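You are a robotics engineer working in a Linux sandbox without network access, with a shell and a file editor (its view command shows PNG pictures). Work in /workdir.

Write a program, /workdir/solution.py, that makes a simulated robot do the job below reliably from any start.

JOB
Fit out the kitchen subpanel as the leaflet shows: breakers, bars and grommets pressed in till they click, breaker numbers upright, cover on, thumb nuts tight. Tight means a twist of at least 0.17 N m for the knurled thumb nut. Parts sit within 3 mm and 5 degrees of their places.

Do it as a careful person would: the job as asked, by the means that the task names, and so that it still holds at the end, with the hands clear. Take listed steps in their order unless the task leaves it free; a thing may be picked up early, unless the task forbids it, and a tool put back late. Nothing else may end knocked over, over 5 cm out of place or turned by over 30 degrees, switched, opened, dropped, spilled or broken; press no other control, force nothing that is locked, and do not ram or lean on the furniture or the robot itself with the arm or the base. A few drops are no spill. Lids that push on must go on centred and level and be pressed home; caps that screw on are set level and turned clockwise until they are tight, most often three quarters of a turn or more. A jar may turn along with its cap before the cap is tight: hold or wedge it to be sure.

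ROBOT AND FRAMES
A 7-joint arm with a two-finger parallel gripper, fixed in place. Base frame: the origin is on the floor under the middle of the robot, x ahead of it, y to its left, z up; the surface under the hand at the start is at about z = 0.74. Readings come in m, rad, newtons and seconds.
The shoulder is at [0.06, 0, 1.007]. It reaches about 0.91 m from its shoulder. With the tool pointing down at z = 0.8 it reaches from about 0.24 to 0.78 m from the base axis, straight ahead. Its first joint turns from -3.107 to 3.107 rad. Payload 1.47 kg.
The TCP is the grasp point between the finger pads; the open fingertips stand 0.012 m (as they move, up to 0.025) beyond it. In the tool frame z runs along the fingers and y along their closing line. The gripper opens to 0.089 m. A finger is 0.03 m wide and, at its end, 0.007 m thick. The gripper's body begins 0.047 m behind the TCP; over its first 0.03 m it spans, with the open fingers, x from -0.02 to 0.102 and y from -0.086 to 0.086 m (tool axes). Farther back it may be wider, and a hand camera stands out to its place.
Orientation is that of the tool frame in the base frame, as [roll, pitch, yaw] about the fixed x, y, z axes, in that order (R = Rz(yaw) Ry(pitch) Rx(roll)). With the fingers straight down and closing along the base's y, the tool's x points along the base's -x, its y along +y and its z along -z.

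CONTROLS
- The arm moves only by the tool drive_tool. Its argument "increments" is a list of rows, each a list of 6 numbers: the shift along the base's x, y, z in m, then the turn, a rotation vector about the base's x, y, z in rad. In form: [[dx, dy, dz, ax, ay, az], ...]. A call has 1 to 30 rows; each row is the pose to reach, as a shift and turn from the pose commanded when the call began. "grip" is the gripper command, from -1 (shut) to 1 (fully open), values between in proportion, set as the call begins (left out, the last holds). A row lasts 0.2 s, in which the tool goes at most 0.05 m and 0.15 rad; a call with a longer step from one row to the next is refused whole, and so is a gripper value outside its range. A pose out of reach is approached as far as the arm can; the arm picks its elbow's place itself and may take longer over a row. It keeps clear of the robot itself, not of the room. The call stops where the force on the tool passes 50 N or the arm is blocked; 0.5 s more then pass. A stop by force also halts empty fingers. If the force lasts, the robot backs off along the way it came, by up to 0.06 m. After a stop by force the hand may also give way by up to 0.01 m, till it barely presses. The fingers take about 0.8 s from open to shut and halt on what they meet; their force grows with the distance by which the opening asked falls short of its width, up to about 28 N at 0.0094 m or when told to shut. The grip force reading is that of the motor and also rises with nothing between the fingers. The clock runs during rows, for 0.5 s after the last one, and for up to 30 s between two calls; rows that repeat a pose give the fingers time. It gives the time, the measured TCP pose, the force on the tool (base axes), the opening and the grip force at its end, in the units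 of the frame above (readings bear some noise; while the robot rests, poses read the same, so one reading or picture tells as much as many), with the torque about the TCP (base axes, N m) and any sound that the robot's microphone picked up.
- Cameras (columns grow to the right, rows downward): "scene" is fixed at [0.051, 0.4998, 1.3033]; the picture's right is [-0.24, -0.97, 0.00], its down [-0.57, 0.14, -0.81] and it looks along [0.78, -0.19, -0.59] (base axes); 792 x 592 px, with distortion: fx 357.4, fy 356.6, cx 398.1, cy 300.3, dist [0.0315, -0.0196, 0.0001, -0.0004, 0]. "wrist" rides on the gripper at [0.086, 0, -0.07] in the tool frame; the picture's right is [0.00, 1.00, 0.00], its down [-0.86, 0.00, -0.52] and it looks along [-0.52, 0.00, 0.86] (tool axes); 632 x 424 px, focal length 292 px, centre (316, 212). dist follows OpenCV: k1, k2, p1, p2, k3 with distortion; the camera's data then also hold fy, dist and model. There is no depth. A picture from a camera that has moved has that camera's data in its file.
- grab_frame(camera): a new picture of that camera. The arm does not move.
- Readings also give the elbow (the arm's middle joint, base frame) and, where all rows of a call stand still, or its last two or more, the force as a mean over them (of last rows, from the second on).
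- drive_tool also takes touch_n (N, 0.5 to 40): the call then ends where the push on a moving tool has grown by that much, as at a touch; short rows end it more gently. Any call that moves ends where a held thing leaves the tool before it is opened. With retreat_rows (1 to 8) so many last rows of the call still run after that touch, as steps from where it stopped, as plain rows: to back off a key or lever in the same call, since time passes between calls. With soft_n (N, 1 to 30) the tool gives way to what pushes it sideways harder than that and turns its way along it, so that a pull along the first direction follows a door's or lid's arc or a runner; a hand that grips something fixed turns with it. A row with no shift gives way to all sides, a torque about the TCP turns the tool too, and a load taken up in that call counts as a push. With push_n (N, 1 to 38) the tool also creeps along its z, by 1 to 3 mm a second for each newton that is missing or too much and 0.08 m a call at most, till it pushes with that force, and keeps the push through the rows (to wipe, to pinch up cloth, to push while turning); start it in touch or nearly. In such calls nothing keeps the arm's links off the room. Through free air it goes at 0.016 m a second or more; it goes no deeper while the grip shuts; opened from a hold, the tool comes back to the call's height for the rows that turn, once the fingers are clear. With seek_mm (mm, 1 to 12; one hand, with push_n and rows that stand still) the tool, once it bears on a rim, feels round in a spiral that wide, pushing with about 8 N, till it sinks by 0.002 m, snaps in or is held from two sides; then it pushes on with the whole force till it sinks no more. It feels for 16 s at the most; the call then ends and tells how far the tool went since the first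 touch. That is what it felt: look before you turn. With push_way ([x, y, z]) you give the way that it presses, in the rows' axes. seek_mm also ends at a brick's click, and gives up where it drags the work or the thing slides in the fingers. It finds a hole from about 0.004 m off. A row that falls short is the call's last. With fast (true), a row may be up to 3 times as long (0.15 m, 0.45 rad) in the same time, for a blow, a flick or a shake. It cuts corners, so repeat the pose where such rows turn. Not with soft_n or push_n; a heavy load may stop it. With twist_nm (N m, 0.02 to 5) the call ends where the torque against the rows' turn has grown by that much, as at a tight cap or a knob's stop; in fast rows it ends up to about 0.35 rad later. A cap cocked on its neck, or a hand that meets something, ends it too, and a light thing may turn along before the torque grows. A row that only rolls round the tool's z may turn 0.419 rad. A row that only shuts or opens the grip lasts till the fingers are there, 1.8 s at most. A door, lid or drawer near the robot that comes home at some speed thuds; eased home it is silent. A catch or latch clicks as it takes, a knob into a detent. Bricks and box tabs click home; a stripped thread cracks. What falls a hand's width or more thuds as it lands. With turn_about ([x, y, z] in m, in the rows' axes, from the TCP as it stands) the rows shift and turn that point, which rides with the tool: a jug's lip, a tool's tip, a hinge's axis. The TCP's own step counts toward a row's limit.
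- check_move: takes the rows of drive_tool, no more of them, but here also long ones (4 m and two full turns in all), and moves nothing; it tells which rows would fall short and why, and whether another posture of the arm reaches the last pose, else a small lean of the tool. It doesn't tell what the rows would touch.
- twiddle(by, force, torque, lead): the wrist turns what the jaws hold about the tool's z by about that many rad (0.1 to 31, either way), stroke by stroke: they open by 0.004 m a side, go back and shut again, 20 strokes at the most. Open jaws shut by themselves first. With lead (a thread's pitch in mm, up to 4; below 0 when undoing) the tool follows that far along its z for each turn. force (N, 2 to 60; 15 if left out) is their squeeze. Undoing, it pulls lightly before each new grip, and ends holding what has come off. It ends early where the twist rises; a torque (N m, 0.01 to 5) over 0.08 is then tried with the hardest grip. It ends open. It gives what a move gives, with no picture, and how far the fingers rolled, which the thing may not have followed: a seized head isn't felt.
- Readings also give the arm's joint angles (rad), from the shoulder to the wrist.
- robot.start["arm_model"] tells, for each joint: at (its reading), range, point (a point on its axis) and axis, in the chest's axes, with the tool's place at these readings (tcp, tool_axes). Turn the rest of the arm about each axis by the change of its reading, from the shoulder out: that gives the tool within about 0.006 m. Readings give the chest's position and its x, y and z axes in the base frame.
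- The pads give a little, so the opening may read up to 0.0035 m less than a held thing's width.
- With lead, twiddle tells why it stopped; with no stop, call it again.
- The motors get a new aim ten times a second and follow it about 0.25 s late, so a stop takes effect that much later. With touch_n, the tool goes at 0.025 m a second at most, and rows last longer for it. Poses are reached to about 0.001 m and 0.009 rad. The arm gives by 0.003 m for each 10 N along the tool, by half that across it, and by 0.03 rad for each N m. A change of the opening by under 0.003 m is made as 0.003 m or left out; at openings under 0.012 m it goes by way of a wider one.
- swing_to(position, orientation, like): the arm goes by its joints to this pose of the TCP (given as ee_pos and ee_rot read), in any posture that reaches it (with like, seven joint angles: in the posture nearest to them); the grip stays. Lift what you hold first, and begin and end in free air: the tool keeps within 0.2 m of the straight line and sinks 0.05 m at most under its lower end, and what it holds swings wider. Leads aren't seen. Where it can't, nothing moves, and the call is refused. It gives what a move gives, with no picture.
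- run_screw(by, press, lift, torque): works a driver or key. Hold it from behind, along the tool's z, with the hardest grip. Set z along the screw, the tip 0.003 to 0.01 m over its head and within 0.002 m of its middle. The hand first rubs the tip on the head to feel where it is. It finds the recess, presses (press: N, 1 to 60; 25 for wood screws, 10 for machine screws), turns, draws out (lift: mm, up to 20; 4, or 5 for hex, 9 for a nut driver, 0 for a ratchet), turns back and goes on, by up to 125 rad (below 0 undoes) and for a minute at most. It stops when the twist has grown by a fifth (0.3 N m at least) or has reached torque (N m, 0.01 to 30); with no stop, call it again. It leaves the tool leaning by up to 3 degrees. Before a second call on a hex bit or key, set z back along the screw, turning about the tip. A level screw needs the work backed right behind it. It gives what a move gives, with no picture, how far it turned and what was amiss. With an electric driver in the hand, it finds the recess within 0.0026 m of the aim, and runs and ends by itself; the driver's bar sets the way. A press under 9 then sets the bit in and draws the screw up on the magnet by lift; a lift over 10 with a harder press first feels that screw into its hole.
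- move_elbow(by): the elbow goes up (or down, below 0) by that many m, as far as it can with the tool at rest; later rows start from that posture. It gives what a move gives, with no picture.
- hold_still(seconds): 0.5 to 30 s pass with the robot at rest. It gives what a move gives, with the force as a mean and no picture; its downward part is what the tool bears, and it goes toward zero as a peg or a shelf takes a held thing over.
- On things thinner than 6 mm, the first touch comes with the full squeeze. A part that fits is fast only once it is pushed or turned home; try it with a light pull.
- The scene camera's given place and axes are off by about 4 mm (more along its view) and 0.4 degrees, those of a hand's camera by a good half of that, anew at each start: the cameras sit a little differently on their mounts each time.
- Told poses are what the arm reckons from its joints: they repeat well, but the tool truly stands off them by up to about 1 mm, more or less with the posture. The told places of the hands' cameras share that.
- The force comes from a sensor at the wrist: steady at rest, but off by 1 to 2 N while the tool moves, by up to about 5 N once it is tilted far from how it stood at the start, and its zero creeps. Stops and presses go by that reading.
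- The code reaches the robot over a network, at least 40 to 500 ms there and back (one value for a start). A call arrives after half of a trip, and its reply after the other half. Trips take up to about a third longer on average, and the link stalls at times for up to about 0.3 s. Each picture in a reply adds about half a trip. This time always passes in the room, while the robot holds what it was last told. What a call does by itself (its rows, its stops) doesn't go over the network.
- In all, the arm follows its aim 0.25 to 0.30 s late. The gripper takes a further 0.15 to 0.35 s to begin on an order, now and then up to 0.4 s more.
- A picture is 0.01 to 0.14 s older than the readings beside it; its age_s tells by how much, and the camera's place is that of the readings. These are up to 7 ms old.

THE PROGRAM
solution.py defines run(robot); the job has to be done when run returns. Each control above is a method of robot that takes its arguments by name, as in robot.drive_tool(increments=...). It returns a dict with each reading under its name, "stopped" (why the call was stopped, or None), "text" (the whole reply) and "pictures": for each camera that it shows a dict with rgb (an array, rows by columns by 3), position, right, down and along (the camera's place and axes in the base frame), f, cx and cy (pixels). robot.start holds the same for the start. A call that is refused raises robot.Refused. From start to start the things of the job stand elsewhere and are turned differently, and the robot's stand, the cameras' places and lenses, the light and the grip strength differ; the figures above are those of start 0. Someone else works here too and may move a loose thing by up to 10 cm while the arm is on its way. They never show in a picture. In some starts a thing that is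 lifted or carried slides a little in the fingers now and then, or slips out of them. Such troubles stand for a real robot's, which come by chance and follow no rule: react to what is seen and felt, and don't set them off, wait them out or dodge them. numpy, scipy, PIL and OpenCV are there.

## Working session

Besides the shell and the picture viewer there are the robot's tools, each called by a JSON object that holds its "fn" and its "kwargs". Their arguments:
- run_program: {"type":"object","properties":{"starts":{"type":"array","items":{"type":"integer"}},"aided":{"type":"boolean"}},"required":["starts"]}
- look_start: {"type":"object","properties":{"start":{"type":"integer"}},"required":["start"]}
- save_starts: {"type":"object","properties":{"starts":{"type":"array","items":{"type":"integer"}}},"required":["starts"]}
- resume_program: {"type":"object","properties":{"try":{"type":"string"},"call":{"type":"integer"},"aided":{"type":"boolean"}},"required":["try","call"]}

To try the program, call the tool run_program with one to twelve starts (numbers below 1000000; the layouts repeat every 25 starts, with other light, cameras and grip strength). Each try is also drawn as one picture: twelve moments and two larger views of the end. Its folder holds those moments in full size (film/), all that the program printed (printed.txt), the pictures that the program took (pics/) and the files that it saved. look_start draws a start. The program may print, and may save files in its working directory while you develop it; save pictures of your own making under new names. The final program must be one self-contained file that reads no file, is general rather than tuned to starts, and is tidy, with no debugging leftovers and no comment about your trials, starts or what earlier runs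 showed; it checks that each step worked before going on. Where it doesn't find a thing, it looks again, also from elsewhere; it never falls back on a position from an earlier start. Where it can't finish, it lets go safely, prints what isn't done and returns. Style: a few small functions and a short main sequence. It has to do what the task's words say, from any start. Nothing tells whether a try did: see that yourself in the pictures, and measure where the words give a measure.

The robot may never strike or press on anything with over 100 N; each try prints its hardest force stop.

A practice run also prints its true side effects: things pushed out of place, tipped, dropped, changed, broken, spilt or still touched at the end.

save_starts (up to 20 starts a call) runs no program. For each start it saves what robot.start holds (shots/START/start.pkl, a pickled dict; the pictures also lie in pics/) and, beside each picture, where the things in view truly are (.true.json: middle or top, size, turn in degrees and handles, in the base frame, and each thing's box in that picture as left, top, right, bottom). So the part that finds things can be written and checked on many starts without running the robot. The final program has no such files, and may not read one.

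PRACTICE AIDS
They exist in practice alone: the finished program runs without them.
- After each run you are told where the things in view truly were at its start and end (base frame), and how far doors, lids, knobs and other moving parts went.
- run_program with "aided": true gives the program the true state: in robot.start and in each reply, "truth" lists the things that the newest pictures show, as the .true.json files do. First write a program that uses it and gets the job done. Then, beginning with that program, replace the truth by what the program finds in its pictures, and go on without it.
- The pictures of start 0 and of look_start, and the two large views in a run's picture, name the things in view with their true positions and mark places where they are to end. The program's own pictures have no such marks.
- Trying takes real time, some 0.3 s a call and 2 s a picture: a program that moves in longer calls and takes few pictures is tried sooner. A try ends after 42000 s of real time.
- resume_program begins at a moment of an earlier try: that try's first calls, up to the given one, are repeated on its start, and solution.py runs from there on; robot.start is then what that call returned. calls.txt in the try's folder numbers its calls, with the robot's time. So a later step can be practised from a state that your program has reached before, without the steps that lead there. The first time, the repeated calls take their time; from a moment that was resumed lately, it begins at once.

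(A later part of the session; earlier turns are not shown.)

```bash
cd /workdir && ls && wc -l p*.py dev.py x_*.py && cat build.sh
```

```text
__pycache__
base.py
build.sh
cam.py
dev.py
dr.py
ed.py
fb.py
gb.py
go.py
gv.py
lg.py
lib.py
m1.py
m2.py
m3.py
m4.py
meas.py
old
p1_models.py
p2_vision.py
p3_arm.py
p4_bench.py
p5_plan.py
p6_job.py
pics
pr.py
rp.py
rq.py
runs
shots
so.py
solution.py
start0
sv.py
t1.py
t10.py
t11.py
t12.py
t13.py
t14.py
t15.py
t16.py
t17.py
t18.py
t19.py
t2.py
t3.py
t4.py
t5.py
t6.py
t7.py
t8.py
t9.py
tab.py
tab2.py
td.py
tn.py
tp.py
tq.py
tr.py
tri.py
ts.py
tv.py
tv2.py
tv3.py
tv4.py
tv5.py
tv6.py
v
x_drop.py
x_job.py
x_nut.py
x_survey.py
x_up.py
  228 p1_models.py
  377 p2_vision.py
  166 p3_arm.py
  193 p4_bench.py
  239 p5_plan.py
  235 p6_job.py
   18 pr.py
   46 dev.py
   36 x_drop.py
   11 x_job.py
   27 x_nut.py
    7 x_survey.py
   14 x_up.py
 1597 total
cat p[1-9]_*.py dev.py ${1:-x_job.py} > solution.py && python3 -m py_compile solution.py
```

```bash
cd /workdir && cat p1_*.py p2_*.py
```

```text
"""Fits out the kitchen subpanel: breakers, bars, grommets, cover and thumb nuts.

Every thing is a few coloured blocks. The wrist camera finds it by those colours and fixes its
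pose by the blocks' edges; grips and paths are tested against the same blocks.
Poses are 4 x 4 matrices. Shapes are written in mm; all else is in m, rad and N.
"""
import contextlib
import itertools
from dataclasses import dataclass

import cv2
import numpy as np
from scipy.ndimage import map_coordinates
from scipy.optimize import least_squares
from scipy.spatial.transform import Rotation

MM = 0.001
TABLE = 0.74
WIDEST = 0.089
X, Y, Z = np.eye(3)
CORNERS = np.array(list(itertools.product((0, 1), repeat=3)))
WOOD, DARK, PALE, GREY, RED, BLUE, YELLOW, GREEN, ANY, SHINY = range(10)


class Trouble(Exception):
    """A step did not work."""


class Refusal(Trouble):
    """The robot would not make a move."""


# ---------------------------------------------------------------- poses

def pose(position=(0, 0, 0), turn=(0, 0, 0)):
    """Pose from a position and a rotation vector or matrix."""
    result = np.eye(4)
    result[:3, :3] = turn if np.ndim(turn) == 2 else Rotation.from_rotvec(turn).as_matrix()
    result[:3, 3] = position
    return result


def apply(frame, points):
    return points @ np.swapaxes(frame[..., :3, :3], -1, -2) + frame[..., None, :3, 3]


def inverse(frame):
    return np.linalg.inv(frame)


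def moved(frame, shift=(0, 0, 0), turn=(0, 0, 0)):
    """The frame shifted, and turned about its own origin, in base axes."""
    return pose(frame[:3, 3] + shift, Rotation.from_rotvec(turn).as_matrix() @ frame[:3, :3])


def offset(start, goal):
    """Shift and rotation vector that take start to goal."""
    turn = Rotation.from_matrix(goal[:3, :3] @ start[:3, :3].T).as_rotvec()
    return np.r_[goal[:3, 3] - start[:3, 3], turn]


def norm(vectors):
    return np.linalg.norm(vectors, axis=-1)


def grid(*axes):
    return np.stack(np.meshgrid(*axes, indexing="ij"), -1).reshape(-1, len(axes))


# ---------------------------------------------------------------- shapes

class Shape:
    """Blocks (x0, x1, y0, y1, z0, z1, colour), of which the first `sharp` have visible edges,
    and rings (x, y, z, axis, radius). The origin is the middle of the underside. `rests` are the
    axes that may point up, `fold` is how often it repeats in a turn about z, `key` its main colour."""

    def __init__(self, blocks, rings=(), sharp=None, spacing=3, rests=(Z,), odd=(), fold=1, key=GREY):
        self.rests, self.odd, self.key = rests, odd, key
        self.twins = np.array([pose(turn=Z * 2 * np.pi * k / fold) for k in range(fold)])
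        blocks = np.array(blocks, float)
        self.blocks = np.sort(blocks[:, :6].reshape(-1, 3, 2)).transpose(0, 2, 1) * MM
        self.centres, self.halves = self.blocks.mean(1), np.diff(self.blocks, axis=1)[:, 0] / 2
        self.colours = blocks[:, 6].astype(int)
        self.corners = self.blocks[:, :1] + CORNERS * np.diff(self.blocks, axis=1)
        self.bounds = np.array([self.blocks.min((0, 1)), self.blocks.max((0, 1))])
        self.middle = self.bounds.mean(0)
        self.size = norm(self.bounds[1] - self.bounds[0])
        edges = []
        for corners in self.corners[:sharp]:
            for a, b in itertools.combinations(corners, 2):
                count = int(norm(b - a) / (spacing * MM))
                if np.count_nonzero(b - a) == 1:
                    edges += [(a + (b - a) * (i + 0.5) / count, b - a) for i in range(count)]
        self.straight = len(edges)
        for *centre, axis, radius in rings:
            u, v = np.roll(np.eye(3), -axis, 0)[1:] * radius * MM
            for a in np.linspace(0, 2 * np.pi, int(8 + 2.5 * radius), endpoint=False):
                edges.append((np.array(centre) * MM + u * np.cos(a) + v * np.sin(a),
                              v * np.cos(a) - u * np.sin(a)))
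        self.edges, self.tangents = np.array(edges).reshape(-1, 2, 3).transpose(1, 0, 2)

    def resting(self, up, place, yaw):
        """Pose on a level surface, with the direction `up` upward and the middle over `place`."""
        side = np.cross(np.eye(3)[np.abs(up).argmin()], up)
        frame = pose(turn=Z * yaw) @ pose(turn=np.array([side, np.cross(up, side), up * norm(side)]) / norm(side))
        frame[:3, 3] = place - frame[:3, :3] @ self.middle
        frame[2, 3] = place[2] - (self.corners @ up).min()
        return frame

    def directions(self):
        """Directions all round it, about 18 degrees apart, but none that its symmetry repeats."""
        for slope in np.linspace(0, np.pi, 11):
            count = max(1, round(20 * np.sin(slope) / len(self.twins)))
            for bearing in np.arange(count) * 2 * np.pi / len(self.twins) / count:
                yield np.r_[np.sin(slope) * np.array([np.cos(bearing), np.sin(bearing)]), np.cos(slope)]


def breaker_shape(colour, half):
    toggle = 5 if half < 20 else half - 1.7
    return Shape([(-half, half, -37.2, 37.2, 0, 38, DARK), (-half, half, -22.2, 22.2, 38, 53, colour),
                  (0.7 - half, half - 0.7, -21, -3, 53, 53.2, PALE), (-toggle, toggle, 10, 17, 53, 62, DARK),
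                  (2.7 - half, half - 2.7, 1, 20, 53, 53.1, DARK)],
                 [(x, y, z, 0, 2) for x in (-half, half) for y, z in ((28, 28), (-28, 10))], sharp=4,
                 rests=(Z, X, -X), odd=(Y, -Y), key=colour)


def bar_shape(colour, metal):
    screws = range(-25, 26, 10)
    return Shape([(-35, 35, -7, 7, 0, 20, colour), (-33, 33, -5, 5, 20, 29, metal)]
                 + [(x - 2.6, x + 2.6, -2.6, 2.6, 29, 30, PALE) for x in screws],
                 [(x, *ring) for x in screws for ring in ((-5, 24.5, 1, 2), (5, 24.5, 1, 2), (0, 30, 2, 3))],
                 sharp=2, spacing=2, rests=(Z, Y), odd=(-Z,), fold=2, key=colour)


def panel_shape():
    blocks = [(x - 6.2, x + 6.2, -0.2, 50.2, 22, 22.1, WOOD) for x in range(-70, 71, 28)]
    blocks += [(-115, 115, 87, 90, 12, 61.8, GREY), (-115, 115, -90, -87, 12, 38, GREY),
               (-44, 44, -90, -87, 38, 61.8, GREY), (-115, 115, -90, 90, 12, 15, GREY),
               (-85.5, 85.5, -16, 66, 15, 22, DARK)]
    for s in (-1, 1):
        colour = GREEN if s > 0 else GREY
        blocks += [(s * 112, s * 115, -90, 90, 12, 61.8, GREY), (s * 66, s * 115, -90, -87, 38, 61.8, GREY),
                   (s * 83.3, s * 85.5, -16, 66, 22, 30, DARK), (-85.5, 85.5, 25 + s * 39, 25 + s * 41, 22, 30, DARK)]
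        for k in (-1, 1):
            blocks += [(s * 9.8, s * 86.2, k * 8.2 - 50, k * 10.2 - 50, 15, 22, colour),
                       (s * 48 + k * 36.2, s * 48 + k * 38.2, -60.2, -39.8, 15, 22, colour)]
    sharp = len(blocks)
    blocks += [(x - 0.8, x + 0.8, -14, 64, 22, 30, DARK) for x in (-28, 0, 28, 56)]
    blocks += [(x - r, x + r, -45 - r, -45 + r, 15, z, GREY) for x in (-102, 102) for r, z in ((5.5, 62), (2, 76))]
    blocks += [(-140, 140, -106, 106, 0, 12, WOOD)]
    return Shape(blocks, [(x, -45, 76.6, 2, 2.3) for x in (-102, 102)], sharp, spacing=6)


PANEL = panel_shape()
GROMMET = Shape([(-15, 15, -8.2, -2.7, 0, 28, DARK), (-15, 15, 2.7, 8.2, 0, 28, DARK),
                 (-9.8, 9.8, -2.7, 2.7, 4, 28, DARK)],
                [(0, y, 15.7, 1, r) for y in (-8.4, 8.4) for r in (6, 9)], spacing=1.5,
                rests=(Y, Z, -Z, X), fold=2)
NUT = Shape([(-x, x, -y, y, 5.2, 16, SHINY) for x, y in ((13, 3.4), (11.5, 6.7), (6.7, 11.5), (3.4, 13))]
            + [(-6.3, 6.3, -6.3, 6.3, 0, 5.2, SHINY), (-2.2, 2.2, -2.2, 2.2, -0.1, 16.1, DARK)],
            [(0, 0, z, 2, r) for z, r in ((16, 3.15), (16, 3.2), (16, 13.5), (5.1, 13.5), (0, 9), (0, 4.1))],
            sharp=0, rests=(Z, -Z), odd=(X,), fold=12)
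COVER = Shape([(-118, 118, -93, 0.8, 0, 2, GREY), (-118, 118, 49.2, 93, 0, 2, GREY),
               (-118, -84, 0.8, 49.2, 0, 2, GREY), (84, 118, 0.8, 49.2, 0, 2, GREY),
               (-84.2, 84.2, 56, 72, 2, 2.1, PALE), (-24.6, 24.6, -31.7, -20.3, 2, 23.5, DARK)],
              [(x, -45, 2, 2, 4.1) for x in (-102, 102)], spacing=4)
LEAFLET = Shape([(-210, 210, 0, 1, 0, 282, GREY)]
                + [(-208, 208, y, y + 60, 0, z, ANY) for y, z in ((1, 280), (61, 210), (121, 140))],
                sharp=1, spacing=8)
LINK = Shape([(-45, 45, -45, 45, -45, 45, ANY)], sharp=0)

# Zones to keep out of, in the panel's frame: the kits on either side and the cover's rails, the room
# that the leaflet may take till it has been seen, and the layer in which loose things lie.
NEIGHBOURS = Shape([(475, 1200, -125, 35, 0, 45, ANY), (555, 1200, -140, 170, 0, 45, ANY),
                    (615, 1200, -140, 170, 0, 200, ANY),
                    (555, 1200, 165, 450, 0, 285, ANY), (-555, -1200, 40, 450, 0, 130, ANY),
                    (182, 398, -140, 30, 0, 12, ANY)], sharp=0)
BEHIND_PANEL = Shape([(-300, 300, 140, 450, 0, 180, ANY), (-300, 300, 200, 450, 180, 280, ANY)], sharp=0)
BENCH_TOP = Shape([(-2000, 2000, -2000, 2000, -500, 0, ANY)], sharp=0)
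LOW_LAYER = Shape([(-2000, 2000, -2000, 2000, -500, 58, ANY)], sharp=0)


@dataclass(eq=False)
class Part:
    """`seat` is its place in the panel. To fit it, the fingers close across its y, `width` apart,
    with their tips at `tips`; it meets the rim of its place `entry` over the seat and is inside
    under `depth`. To move it about they take one of the blocks `handles`. A part is `astray` if it
    does not lie flat on the bench."""
    name: str
    shape: Shape
    seat: tuple
    tips: tuple
    width: float
    handles: list
    entry: float
    depth: float
    frame: np.ndarray = None
    lost: bool = True
    astray: bool = False
    fitted: bool = False

    def __post_init__(self):
        self.seat, self.tips = pose(np.array(self.seat) * MM), np.array(self.tips) * MM
        self.width, self.entry, self.depth = self.width * MM, self.entry * MM, self.depth * MM
        self.handles = np.reshape(self.handles, (-1, 3, 2)).transpose(0, 2, 1) * MM

    @property
    def middle(self):
        return apply(self.frame, self.shape.middle[None])[0]


def parts_in_order():
    """What the leaflet shows, step by step. The panel's x is to the right, its y to the back."""
    breakers = [Part(f"{name} breaker", breaker_shape(colour, half - 0.3), (x, 25, 22), (0, 0, 41), 45,
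                     [(-half, half, -37.5, 37.5, 0, 38), (-half, half, -22.5, 7.5, 0, 53.2),
                      (-half, half, -22.5, 22.5, 38, 53)], 10, 4)
                for name, colour, half, x in (("grey", GREY, 26, -56), ("left red", RED, 12, -14), ("blue", BLUE, 12, 14),
                                              ("right red", RED, 12, 42), ("yellow", YELLOW, 12, 70))]
    bars = [Part(f"{name} bar", bar_shape(colour, metal), (x, -50, 15), (0, 0, 12), 14,
                 [(-35, 35, -7, 7, 0, 20), (-33, 33, -5, 5, 0, 30)], 9, 5.5)
            for name, colour, metal, x in (("white", PALE, GREY, -48), ("green", GREEN, YELLOW, 48))]
    sides = (("left", -1), ("right", 1))
    grommets = [Part(f"{name} grommet", GROMMET, (55 * s, -88.5, 34), (0, 0, 12), 16.4,
                     [(-15, 15, -8.2, 8.2, 0, 28)], 24, 8) for name, s in sides]
    cover = Part("cover", COVER, (0, 0, 62), (0, -26, 6), 12, [], 15, 4)
    nuts = [Part(f"{name} nut", NUT, (102 * s, -45, 64), (0, 0, 4), 27, [(-13.5, 13.5, -13.5, 13.5, 0, 16)], 13, 11)
            for name, s in sides]
    return breakers + bars + grommets + [cover] + nuts


# ---------------------------------------------------------------- seeing

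FAR = 1e3


def reach_of_tips(opening):
    """How far the fingertips stand beyond the TCP."""
    return np.sqrt(0.055 ** 2 - (opening / 2 - 0.009) ** 2) - 0.0299


def hand_shape(opening):
    tip, pad = reach_of_tips(opening) / MM, opening / 2 / MM
    steps = ((7, 0, 20, 15), (12, 20, 36, 15), (24, 36, 48, 17), (42, 48, 78, 17))
    blocks = [(-x, x, s * pad, s * (pad + y), tip - a, tip - b, DARK) for s in (-1, 1) for y, a, b, x in steps]
    blocks += [(-24, 24, -55, 55, -47, -100, PALE), (-38, 38, -50, 50, -100, -150, PALE),
               (-53, -30, -38, 38, -78, -120, DARK), (75, 103, -22, 22, -62, -85, DARK),
               (85, 114, -22, 22, -78, -100, DARK), (-45, 45, -45, 45, -150, -290, PALE)]
    return Shape(blocks, sharp=0)


def cast(shape, frame, eye, rays):
    """Multiples of the rays at which they meet the shape, and a code for the face met."""
    eye, rays = apply(inverse(frame), eye[None]), (rays @ frame[:3, :3] + 1e-12).T.copy()
    a, b = (shape.blocks - eye).transpose(1, 2, 0)[..., None] / rays[:, None]
    enter = np.minimum(a, b)
    depth = enter.max(0)
    depth[(depth > np.maximum(a, b).min(0)) | (depth < 0)] = FAR
    block, each = depth.argmin(0), np.arange(depth.shape[1])
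    return depth[block, each], 3 * shape.colours[block] + enter[:, block, each].argmax(0)


def ramp(values, low, high):
    return np.clip((values - low) / (high - low), 0, 1)


def tones(rgb):
    """Lightness, redness and blueness of each pixel, and of the well lit wood among them."""
    log = np.log(cv2.GaussianBlur(rgb, (0, 0), 0.7) + 12)
    light, red, blue = channels = np.array([log[..., 1], log[..., 0] - log[..., 1], log[..., 2] - log[..., 1]])
    wood = (red > 0.03) & (red < 0.33) & (blue < -0.15) & (blue > -0.6) & (light > 4.2)
    if wood.sum() < 500:
        wood = light >= np.median(light)
    return channels, np.median(channels[:, wood & (light >= np.median(light[wood]))], axis=1)


def colour_maps(rgb, tint):
    """For each colour class, how well each pixel fits it (-1 to 1), with the wood's tint as a reference."""
    channels, wood = tones(rgb)
    light, red, blue = channels - np.r_[wood[0], wood[1:] if tint is None else tint][:, None, None]
    maps = np.zeros(rgb.shape[:2] + (8,), np.float32)
    maps[..., RED] = ramp(red - 0.3 * np.maximum(-blue, 0), 0.3, 0.5) * ramp(blue, -0.2, 0)
    maps[..., BLUE] = ramp(blue - red, 0.65, 1)
    maps[..., YELLOW] = ramp(-blue, 0.08, 0.26) * ramp(red, 0.28, 0.18)
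    maps[..., GREEN] = ramp(-red, 0.2, 0.38) * ramp(blue, 0.25, 0.1)
    plain = 1 - maps.max(2)
    maps[..., GREY] = plain * np.maximum(ramp(blue - red, 0.12, 0.28), ramp(-light, 1.15, 1.45))
    maps[..., DARK] = maps[..., GREY] * ramp(-light, 0.15, 0.5)
    maps[..., PALE] = maps[..., GREY] * ramp(-light, 0.85, 0.45)
    maps[..., WOOD] = plain - maps[..., GREY]
    return 2 * maps - 1


class View:
    """A picture, with the blocks of the hand left out of it."""

    def __init__(self, picture, mount, hand=None, tint=None):
        self.rgb = picture["rgb"].astype(np.float32)
        axes = np.column_stack([picture[k] for k in ("right", "down", "along")])
        self.told = pose(picture["position"], Rotation.from_matrix(axes).as_matrix())
        self.focal, self.centre = picture["f"], np.array([picture["cx"], picture["cy"]]) - 0.5
        self.mount(mount)
        self.free = np.ones(self.rgb.shape[:2], np.float32)
        if hand:
            for corners in hand[0].corners[:8]:
                outline = cv2.convexHull(self.project(apply(hand[1], corners)).astype(np.int32))
< truncated lines 306-330 >
...self.camera[:3, :3]
        pixels = local[..., :2] / np.maximum(local[..., 2:], 0.005) * self.focal + self.centre
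        return np.clip(pixels, -3000, 3000)

    def rays(self, pixels):
        return np.c_[(pixels - self.centre) / self.focal, np.ones(len(pixels))] @ self.camera[:3, :3].T

    def onto(self, points, height):
        """Where the lines of sight through the points meet a level plane."""
        rays = points - self.eye
        return self.eye + rays * (height - self.eye[2]) / np.minimum(rays[..., 2:], -0.01)

    def depths(self, points, others):
        """Multiples of the lines of sight to the points at which those first meet one of the others."""
        rays, result = points - self.eye, np.full(len(points), FAR)
        for shape, frame in others:
            aside = norm(np.cross(rays, apply(frame, shape.middle[None]) - self.eye)) / norm(rays)
            near = np.flatnonzero(aside < shape.size / 2)
            result[near] = np.minimum(result[near], cast(shape, frame, self.eye, rays[near])[0])
        return result

    def shown(self, points, others):
        """Which of the points are in the picture and not hidden."""
        free = map_coordinates(self.free, self.project(points).T[::-1], order=0) > 0
        return free & (self.depths(points, others) > 0.99)

    def colours(self, points, others):
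        """The colour maps at a grid of points; zero where those are hidden, or the wood behind them is."""
        pixels = self.project(points)
        maps = np.dstack([sample(self.maps[..., :4], pixels), sample(self.maps[..., 4:], pixels)])
        depths = self.depths(points.reshape(-1, 3), others).reshape(points.shape[:2])
        maps[..., WOOD] *= (depths == FAR) | self.compared
        return maps * (depths > 0.99)[..., None]


def sample(image, pixels):
    return cv2.remap(image, np.float32(pixels), None, cv2.INTER_LINEAR)


def stencil(view, shape, frame, centre, cells, step):
    """Weights of the colours that the thing, with bare wood round it, would show from above.
    A shiny face is grey if it looks up, and else mirrors whatever is near."""
    axis = (np.arange(cells) - cells // 2) * step
    depth, faces = cast(shape, frame, view.eye, centre + grid(axis, axis, [0]) - view.eye)
    lit = (faces // 3 == SHINY) & (np.abs(frame[2, faces % 3]) > 0.7)
    labels = np.where(depth < FAR, np.where(lit, GREY, faces // 3), 255).reshape(cells, cells)
    near = cv2.dilate(np.uint8(labels < 255), np.ones((5, 5))) > 0
    weights = np.float32(labels[..., None] == np.arange(8))
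    weights[..., WOOD] += near & (labels == 255)
    weights /= np.sqrt(weights.sum((0, 1)) + 30)
    return weights / weights.sum()


def match(view, shape, frames, radius, others):
    """Slides each pose over the picture by up to radius: (score, pose), the best first."""
    step = max(shape.size / 45, 1.3 * MM)
    corners = np.array([apply(frame, shape.corners) for frame in frames]).reshape(-1, 3)
    centre = (corners.min(0) + corners.max(0)) / 2
    span = min(np.abs(view.onto(corners, centre[2]) - centre).max(), 1.5 * shape.size)
    cells, slack = 2 * int(span / step) + 7, int(radius / step)
    axis = np.arange(-(cells // 2) - slack, cells // 2 + slack + 1) * step
    maps = view.colours(centre + grid(axis, axis, [0]).reshape(len(axis), -1, 3), others)
    colours = sorted({WOOD, shape.key, *shape.colours} - {ANY, SHINY})
    maps, found = np.ascontiguousarray(maps[..., colours]), []
    for frame in frames:
        weights = np.ascontiguousarray(stencil(view, shape, frame, centre, cells, step)[..., colours])
        _, score, _, (j, i) = cv2.minMaxLoc(cv2.matchTemplate(maps, weights, cv2.TM_CCORR))
        found.append((score, moved(frame, np.array([i - slack, j - slack, 0]) * step)))
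    return sorted(found, key=lambda item: -item[0])


def visible_edges(view, shape, frame, others):
    """Points on the edges that should show, their pixels and the edges' normals in the picture."""
    points = apply(frame, shape.edges)
    pixels = view.project(points)
    along = view.project(apply(frame, shape.edges + 0.01 * shape.tangents)) - pixels
    normals = along[:, ::-1] * [-1, 1] / (norm(along)[:, None] + 1e-9)
    depth = (points - view.eye) @ view.camera[:3, 2]
    (a, face_a), (b, face_b) = (cast(shape, frame, view.eye, view.rays(pixels + s * normals)) for s in (-0.3, 0.3))
    differ = (face_a != face_b) | (np.abs(a - b) > 4 * MM)
    differ[shape.straight:] = True
    keep = differ & (np.minimum(a, b) > depth - 1.2 * MM) & view.shown(points, others)
    keep &= (np.abs(pixels - view.centre) < view.centre - 4).all(1)
    return points[keep], pixels[keep], normals[keep]


def contrast(view, pixels, normals, radius):
    """Steps across each edge, in pixels, and the picture's gradient and relative contrast there."""
    steps = np.arange(-radius - 0.5, radius + 0.6, 0.25)
    line = pixels[:, None] + steps[:, None] * normals[:, None]
    along = normals[:, None, ::-1] * [-1, 1]
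    values = sum(cv2.remap(view.rgb, np.float32(line + s * along), None, cv2.INTER_CUBIC,
                           borderMode=cv2.BORDER_REPLICATE) for s in (-1.2, 0, 1.2)) / 3
    slope = norm(values[:, 4:] - values[:, :-4])
    strength = slope / (values[:, 2:-2].mean(2) + 40)
    return steps[2:-2], slope, strength ** 2 / (strength ** 2 + 0.09 ** 2)


def edge_rates(view, points, normals, pivot):
    """Pixels by which each edge moves along its normal with a shift, and a turn about the pivot."""
    local = (points - view.eye) @ view.camera[:3, :3]
    rates = np.c_[normals, -(normals * local[:, :2]).sum(1) / local[:, 2]] * view.focal / local[:, 2:]
    rates = rates @ view.camera[:3, :3].T
    return np.c_[rates, np.cross(points - pivot, rates)]


def edge_errors(view, pixels, normals, radius):
    """Distance to the nearest clear edge in the picture, and a weight for it."""
    steps, slope, strength = contrast(view, pixels, normals, radius + 0.5)
    peaks = (slope[:, 1:-1] > slope[:, :-2]) & (slope[:, 1:-1] >= slope[:, 2:])
    merit = peaks * strength[:, 1:-1] / (1 + (2 * steps[1:-1] / radius) ** 2)
    each, k = np.arange(len(pixels)), merit.argmax(1) + 1
    before, at, after = slope[each, k - 1], slope[each, k], slope[each, k + 1]
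    errors = steps[k] + np.clip(0.125 * (after - before) / np.maximum(2 * at - before - after, 1e-6), -0.2, 0.2)
    return errors, merit.max(1)


def coarse_fit(strength, rates):
    """The change of pose that brings the most edges onto strong contrast, by ever narrower random search."""
    random, gone, width = np.random.default_rng(0), np.zeros(rates.shape[1]), strength.shape[1]
    for spread in (1.2, 0.6, 0.3, 0.12):
        blur = cv2.GaussianBlur(np.float32(strength), (0, 1), max(0.047 * width * spread, 0.15))
        trials = gone + spread * random.normal(size=(700, len(gone)))
        trials[0] = gone
        index = np.clip(np.rint(4 * trials @ rates.T + width // 2), 0, width - 1).astype(int)
        gone = trials[np.argmax(blur[np.arange(len(rates)), index].mean(1) - 0.004 * (trials ** 2).sum(1))]
    return gone


def fit(views, shape, frame, freedom, others=()):
    """Lays the shape's edges on the pictures'. The columns of freedom are the shifts and turns
    (about its middle) by which the pose may be off. Gives the share of edges met, and the pose."""
    centred = pose(shape.middle)
    start, result = frame @ centred, frame
    for stage in range(5):
        seen = [(view, *visible_edges(view, shape, result, others)) for view in views]
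        seen = [(view, points, marks) for view, points, *marks in seen if len(points) >= 12]
        if not seen:
            return 0, frame
        pivot = (result @ centred)[:3, 3]
        rates = np.vstack([edge_rates(view, points, marks[1], pivot) for view, points, marks in seen]) @ freedom
        if stage == 0:
            radius = int(np.clip(2.5 * np.percentile(norm(rates), 80), 2, 40))
            gone = coarse_fit(np.vstack([contrast(view, *marks, radius)[2] for view, _, marks in seen]), rates)
        else:
            errors, weights = np.hstack([edge_errors(view, *marks, 2.5 if stage < 3 else 1.5) for view, _, marks in seen])
            weighted = rates.T * weights
            gone = gone + np.linalg.solve(weighted @ rates + np.eye(len(gone)), weighted @ errors - gone)
        change = freedom @ gone
        result = moved(start, change[:3], change[3:]) @ inverse(centred)
    return (weights.sum() + 6) / (len(weights) + 20), result


def best_of(found):
    return max(found, key=lambda item: item[0], default=(0, None))


def sliding(shift=3 * MM, turn=0.1):
    """Freedom of a thing that rests on a level surface."""
    return np.diag([shift, shift, 0.3 * MM, 0.001, 0.001, turn])


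def floating(shift, turn):
    """Freedom of a thing that may be off in any way."""
    return np.diag([shift] * 3 + [turn] * 3)


def calibrate(views, panel):
    """The panel's pose and the camera's seat on its mount that fit all the views together."""
    marks = []
    for view in views:
        _, own = fit([view], PANEL, panel, np.diag([3 * MM, 3 * MM, 2 * MM, 0.003, 0.003, 0.012]))
        points, pixels, normals = visible_edges(view, PANEL, own, ())
        if len(points) < 100:
            continue
        errors, weights = edge_errors(view, pixels, normals, 1.5)
        marks.append((view, apply(inverse(own), points), pixels + errors[:, None] * normals,
                      normals * weights[:, None]))
    spread = np.array([10 * MM, 10 * MM, 2 * MM, 0.001, 0.001, 0.05] + [2 * MM] * 3 + [0.004] * 3)

    def residuals(scaled):
        shift, turn, *seat = (scaled * spread).reshape(4, 3)
        misses = [scaled]
        for view, points, pixels, normals in marks:
            view.mount(pose(*seat))
            misses.append(((view.project(apply(moved(panel, shift, turn), points)) - pixels) * normals).sum(1))
        return np.concatenate(misses)

    shift, turn, *seat = (least_squares(residuals, np.zeros(12), loss="soft_l1", f_scale=0.4).x * spread).reshape(4, 3)
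    return moved(panel, shift, turn), pose(*seat)


def blobs(view, shape, panel, others):
    """(strength, place) of the patches round the panel that have about the shape's size, and its colour
    or, in a compared view, are new. Those seen from straight above count most."""
    step = 4 * MM
    points = apply(panel, grid(np.arange(-150, 125) * step, np.arange(-62, 112) * step, [10 * MM])).reshape(275, -1, 3)
    patch = -view.colours(points, ())[..., WOOD] if view.compared else view.colours(points, others)[..., shape.key]
    patch, width = np.maximum(patch, 0), min(shape.size / 6, 0.03) / step
    blob = cv2.GaussianBlur(patch, (0, 0), width) - cv2.GaussianBlur(patch, (0, 0), 2.5 * width)
    peaks = (blob == cv2.dilate(blob, np.ones((9, 9)))) & (blob > 0.04)
    rays = points[peaks] - view.eye
    places = view.eye + rays * np.minimum(view.depths(points[peaks], others), 1)[:, None]
    return zip(-blob[peaks] * rays[:, 2] / norm(rays), places)


def distinct(found, count):
    """The poses of the first so many (score, pose) pairs that are turned clearly unlike each other."""
    frames = []
    for score, frame in found:
        if len(frames) < count and score > max(0.1, found[0][0] - 0.15):
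            frames += [frame] * all(np.trace(frame[:3, :3].T @ other[:3, :3]) < 2.76 for other in frames)
    return frames


def confirm(views, shape, frame, others, freedom=sliding()):
    """Refines a pose, and scores it by both edges and colours."""
    edges, frame = fit(views, shape, frame, freedom, others)
    return (edges + np.mean([match(view, shape, [frame], 0, others)[0][0] for view in views])) / 2, frame


def recognise(view, shape, place, radius, others):
    """The best (score, pose) for the shape at rest on the level of the place, within radius of it."""
    yaws = np.radians(np.arange(0, 360, 12))
    best = (0, None)
    for rests, doubt in ((shape.rests, 0), (shape.odd, 0.1)):
        frames = [shape.resting(up, place, yaw) for up in rests
                  for yaw in (yaws[:len(yaws) // len(shape.twins)] if up[2] else yaws)]
        for frame in distinct(match(view, shape, frames, radius, others), 12) if frames and best[0] < 0.6 else ():
            score, frame = confirm([view], shape, frame, others)
            overlap = -clearance(shape, frame[None], others).min()
            best = best_of([best, (score - doubt - 20 * max(overlap - 4 * MM, 0), frame)])
    return best


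def guesses_astray(view, shape, place, others, solids):
    """Poses in which the shape may lie anyhow near the place, each moved along the line of sight
    till it bears on one of the solids."""
    frames = [shape.resting(up, place, yaw) for up in shape.directions() for yaw in np.radians(np.arange(0, 360, 15))]
    for frame in distinct(match(view, shape, frames, 0.35 * shape.size, others), 50):
        sight = apply(frame, shape.middle[None])[0] - view.eye
        line = np.array([moved(frame, sight / norm(sight) * depth) for depth in np.arange(-40, 40) * 2 * MM])
        sunk = np.maximum(-clearance(shape, line, solids).min(0), 0)
        yield line[max(np.argmax(sunk > 3 * MM) - 2, 0)]


def recognise_astray(views, shape, guesses, others, solids):
    """The best (score, pose) that grows from the guesses and neither floats over the solids nor sinks into them."""
    found = [(0, frame) for frame in guesses]
    for count, freedom in ((52, floating(3 * MM, 0.12)), (12, floating(2 * MM, 0.08)), (4, floating(MM, 0.03))):
        found = [confirm(views, shape, frame, others, freedom) for _, frame in found[:count]]
        gaps = [abs(clearance(shape, frame[None], solids).min()) for _, frame in found]
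        found = [(score - 15 * max(gap - 1.5 * MM, 0), frame) for (score, frame), gap in zip(found, gaps)]
        found.sort(key=lambda item: -item[0])
    return best_of(found)


def glimpse_panel(view):
    """(score, rough pose) of the panel, known from afar by its six copper strips."""
    def detail(image):
        return np.float32(image) - cv2.GaussianBlur(np.float32(image), (0, 0), 4)

    step = 3 * MM
    points = grid(np.arange(-100, 300) * step, np.arange(-266, 266) * step, [TABLE + 22 * MM]).reshape(400, -1, 3)
    red, _, blue = cv2.split(sample(view.rgb, view.project(points)))
    warmth = np.clip(detail((red - blue) / (red + blue + 20)), -0.12, 0.12)
    found = []
    for yaw in np.radians(np.arange(-90, 90, 3)):
        x, y, _ = apply(pose(turn=-Z * yaw), grid(*[np.arange(-35, 36) * 3] * 2, [0])).T.reshape(3, 71, 71)
        strips = detail((abs(x % 28 - 14) < 6) & (abs(x) < 84) & (abs(y) < 25))
        _, score, _, (j, i) = cv2.minMaxLoc(cv2.matchTemplate(warmth, strips, cv2.TM_CCORR))
        frame = pose(points[i + 35, j + 35], Z * yaw)
        if frame[:2, 1] @ frame[:2, 3] < 0:
            frame = moved(frame, turn=Z * np.pi)
        found.append((score / (strips ** 2).sum(), frame @ pose(np.array([0, -25, -22]) * MM)))
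    return best_of(found)
```

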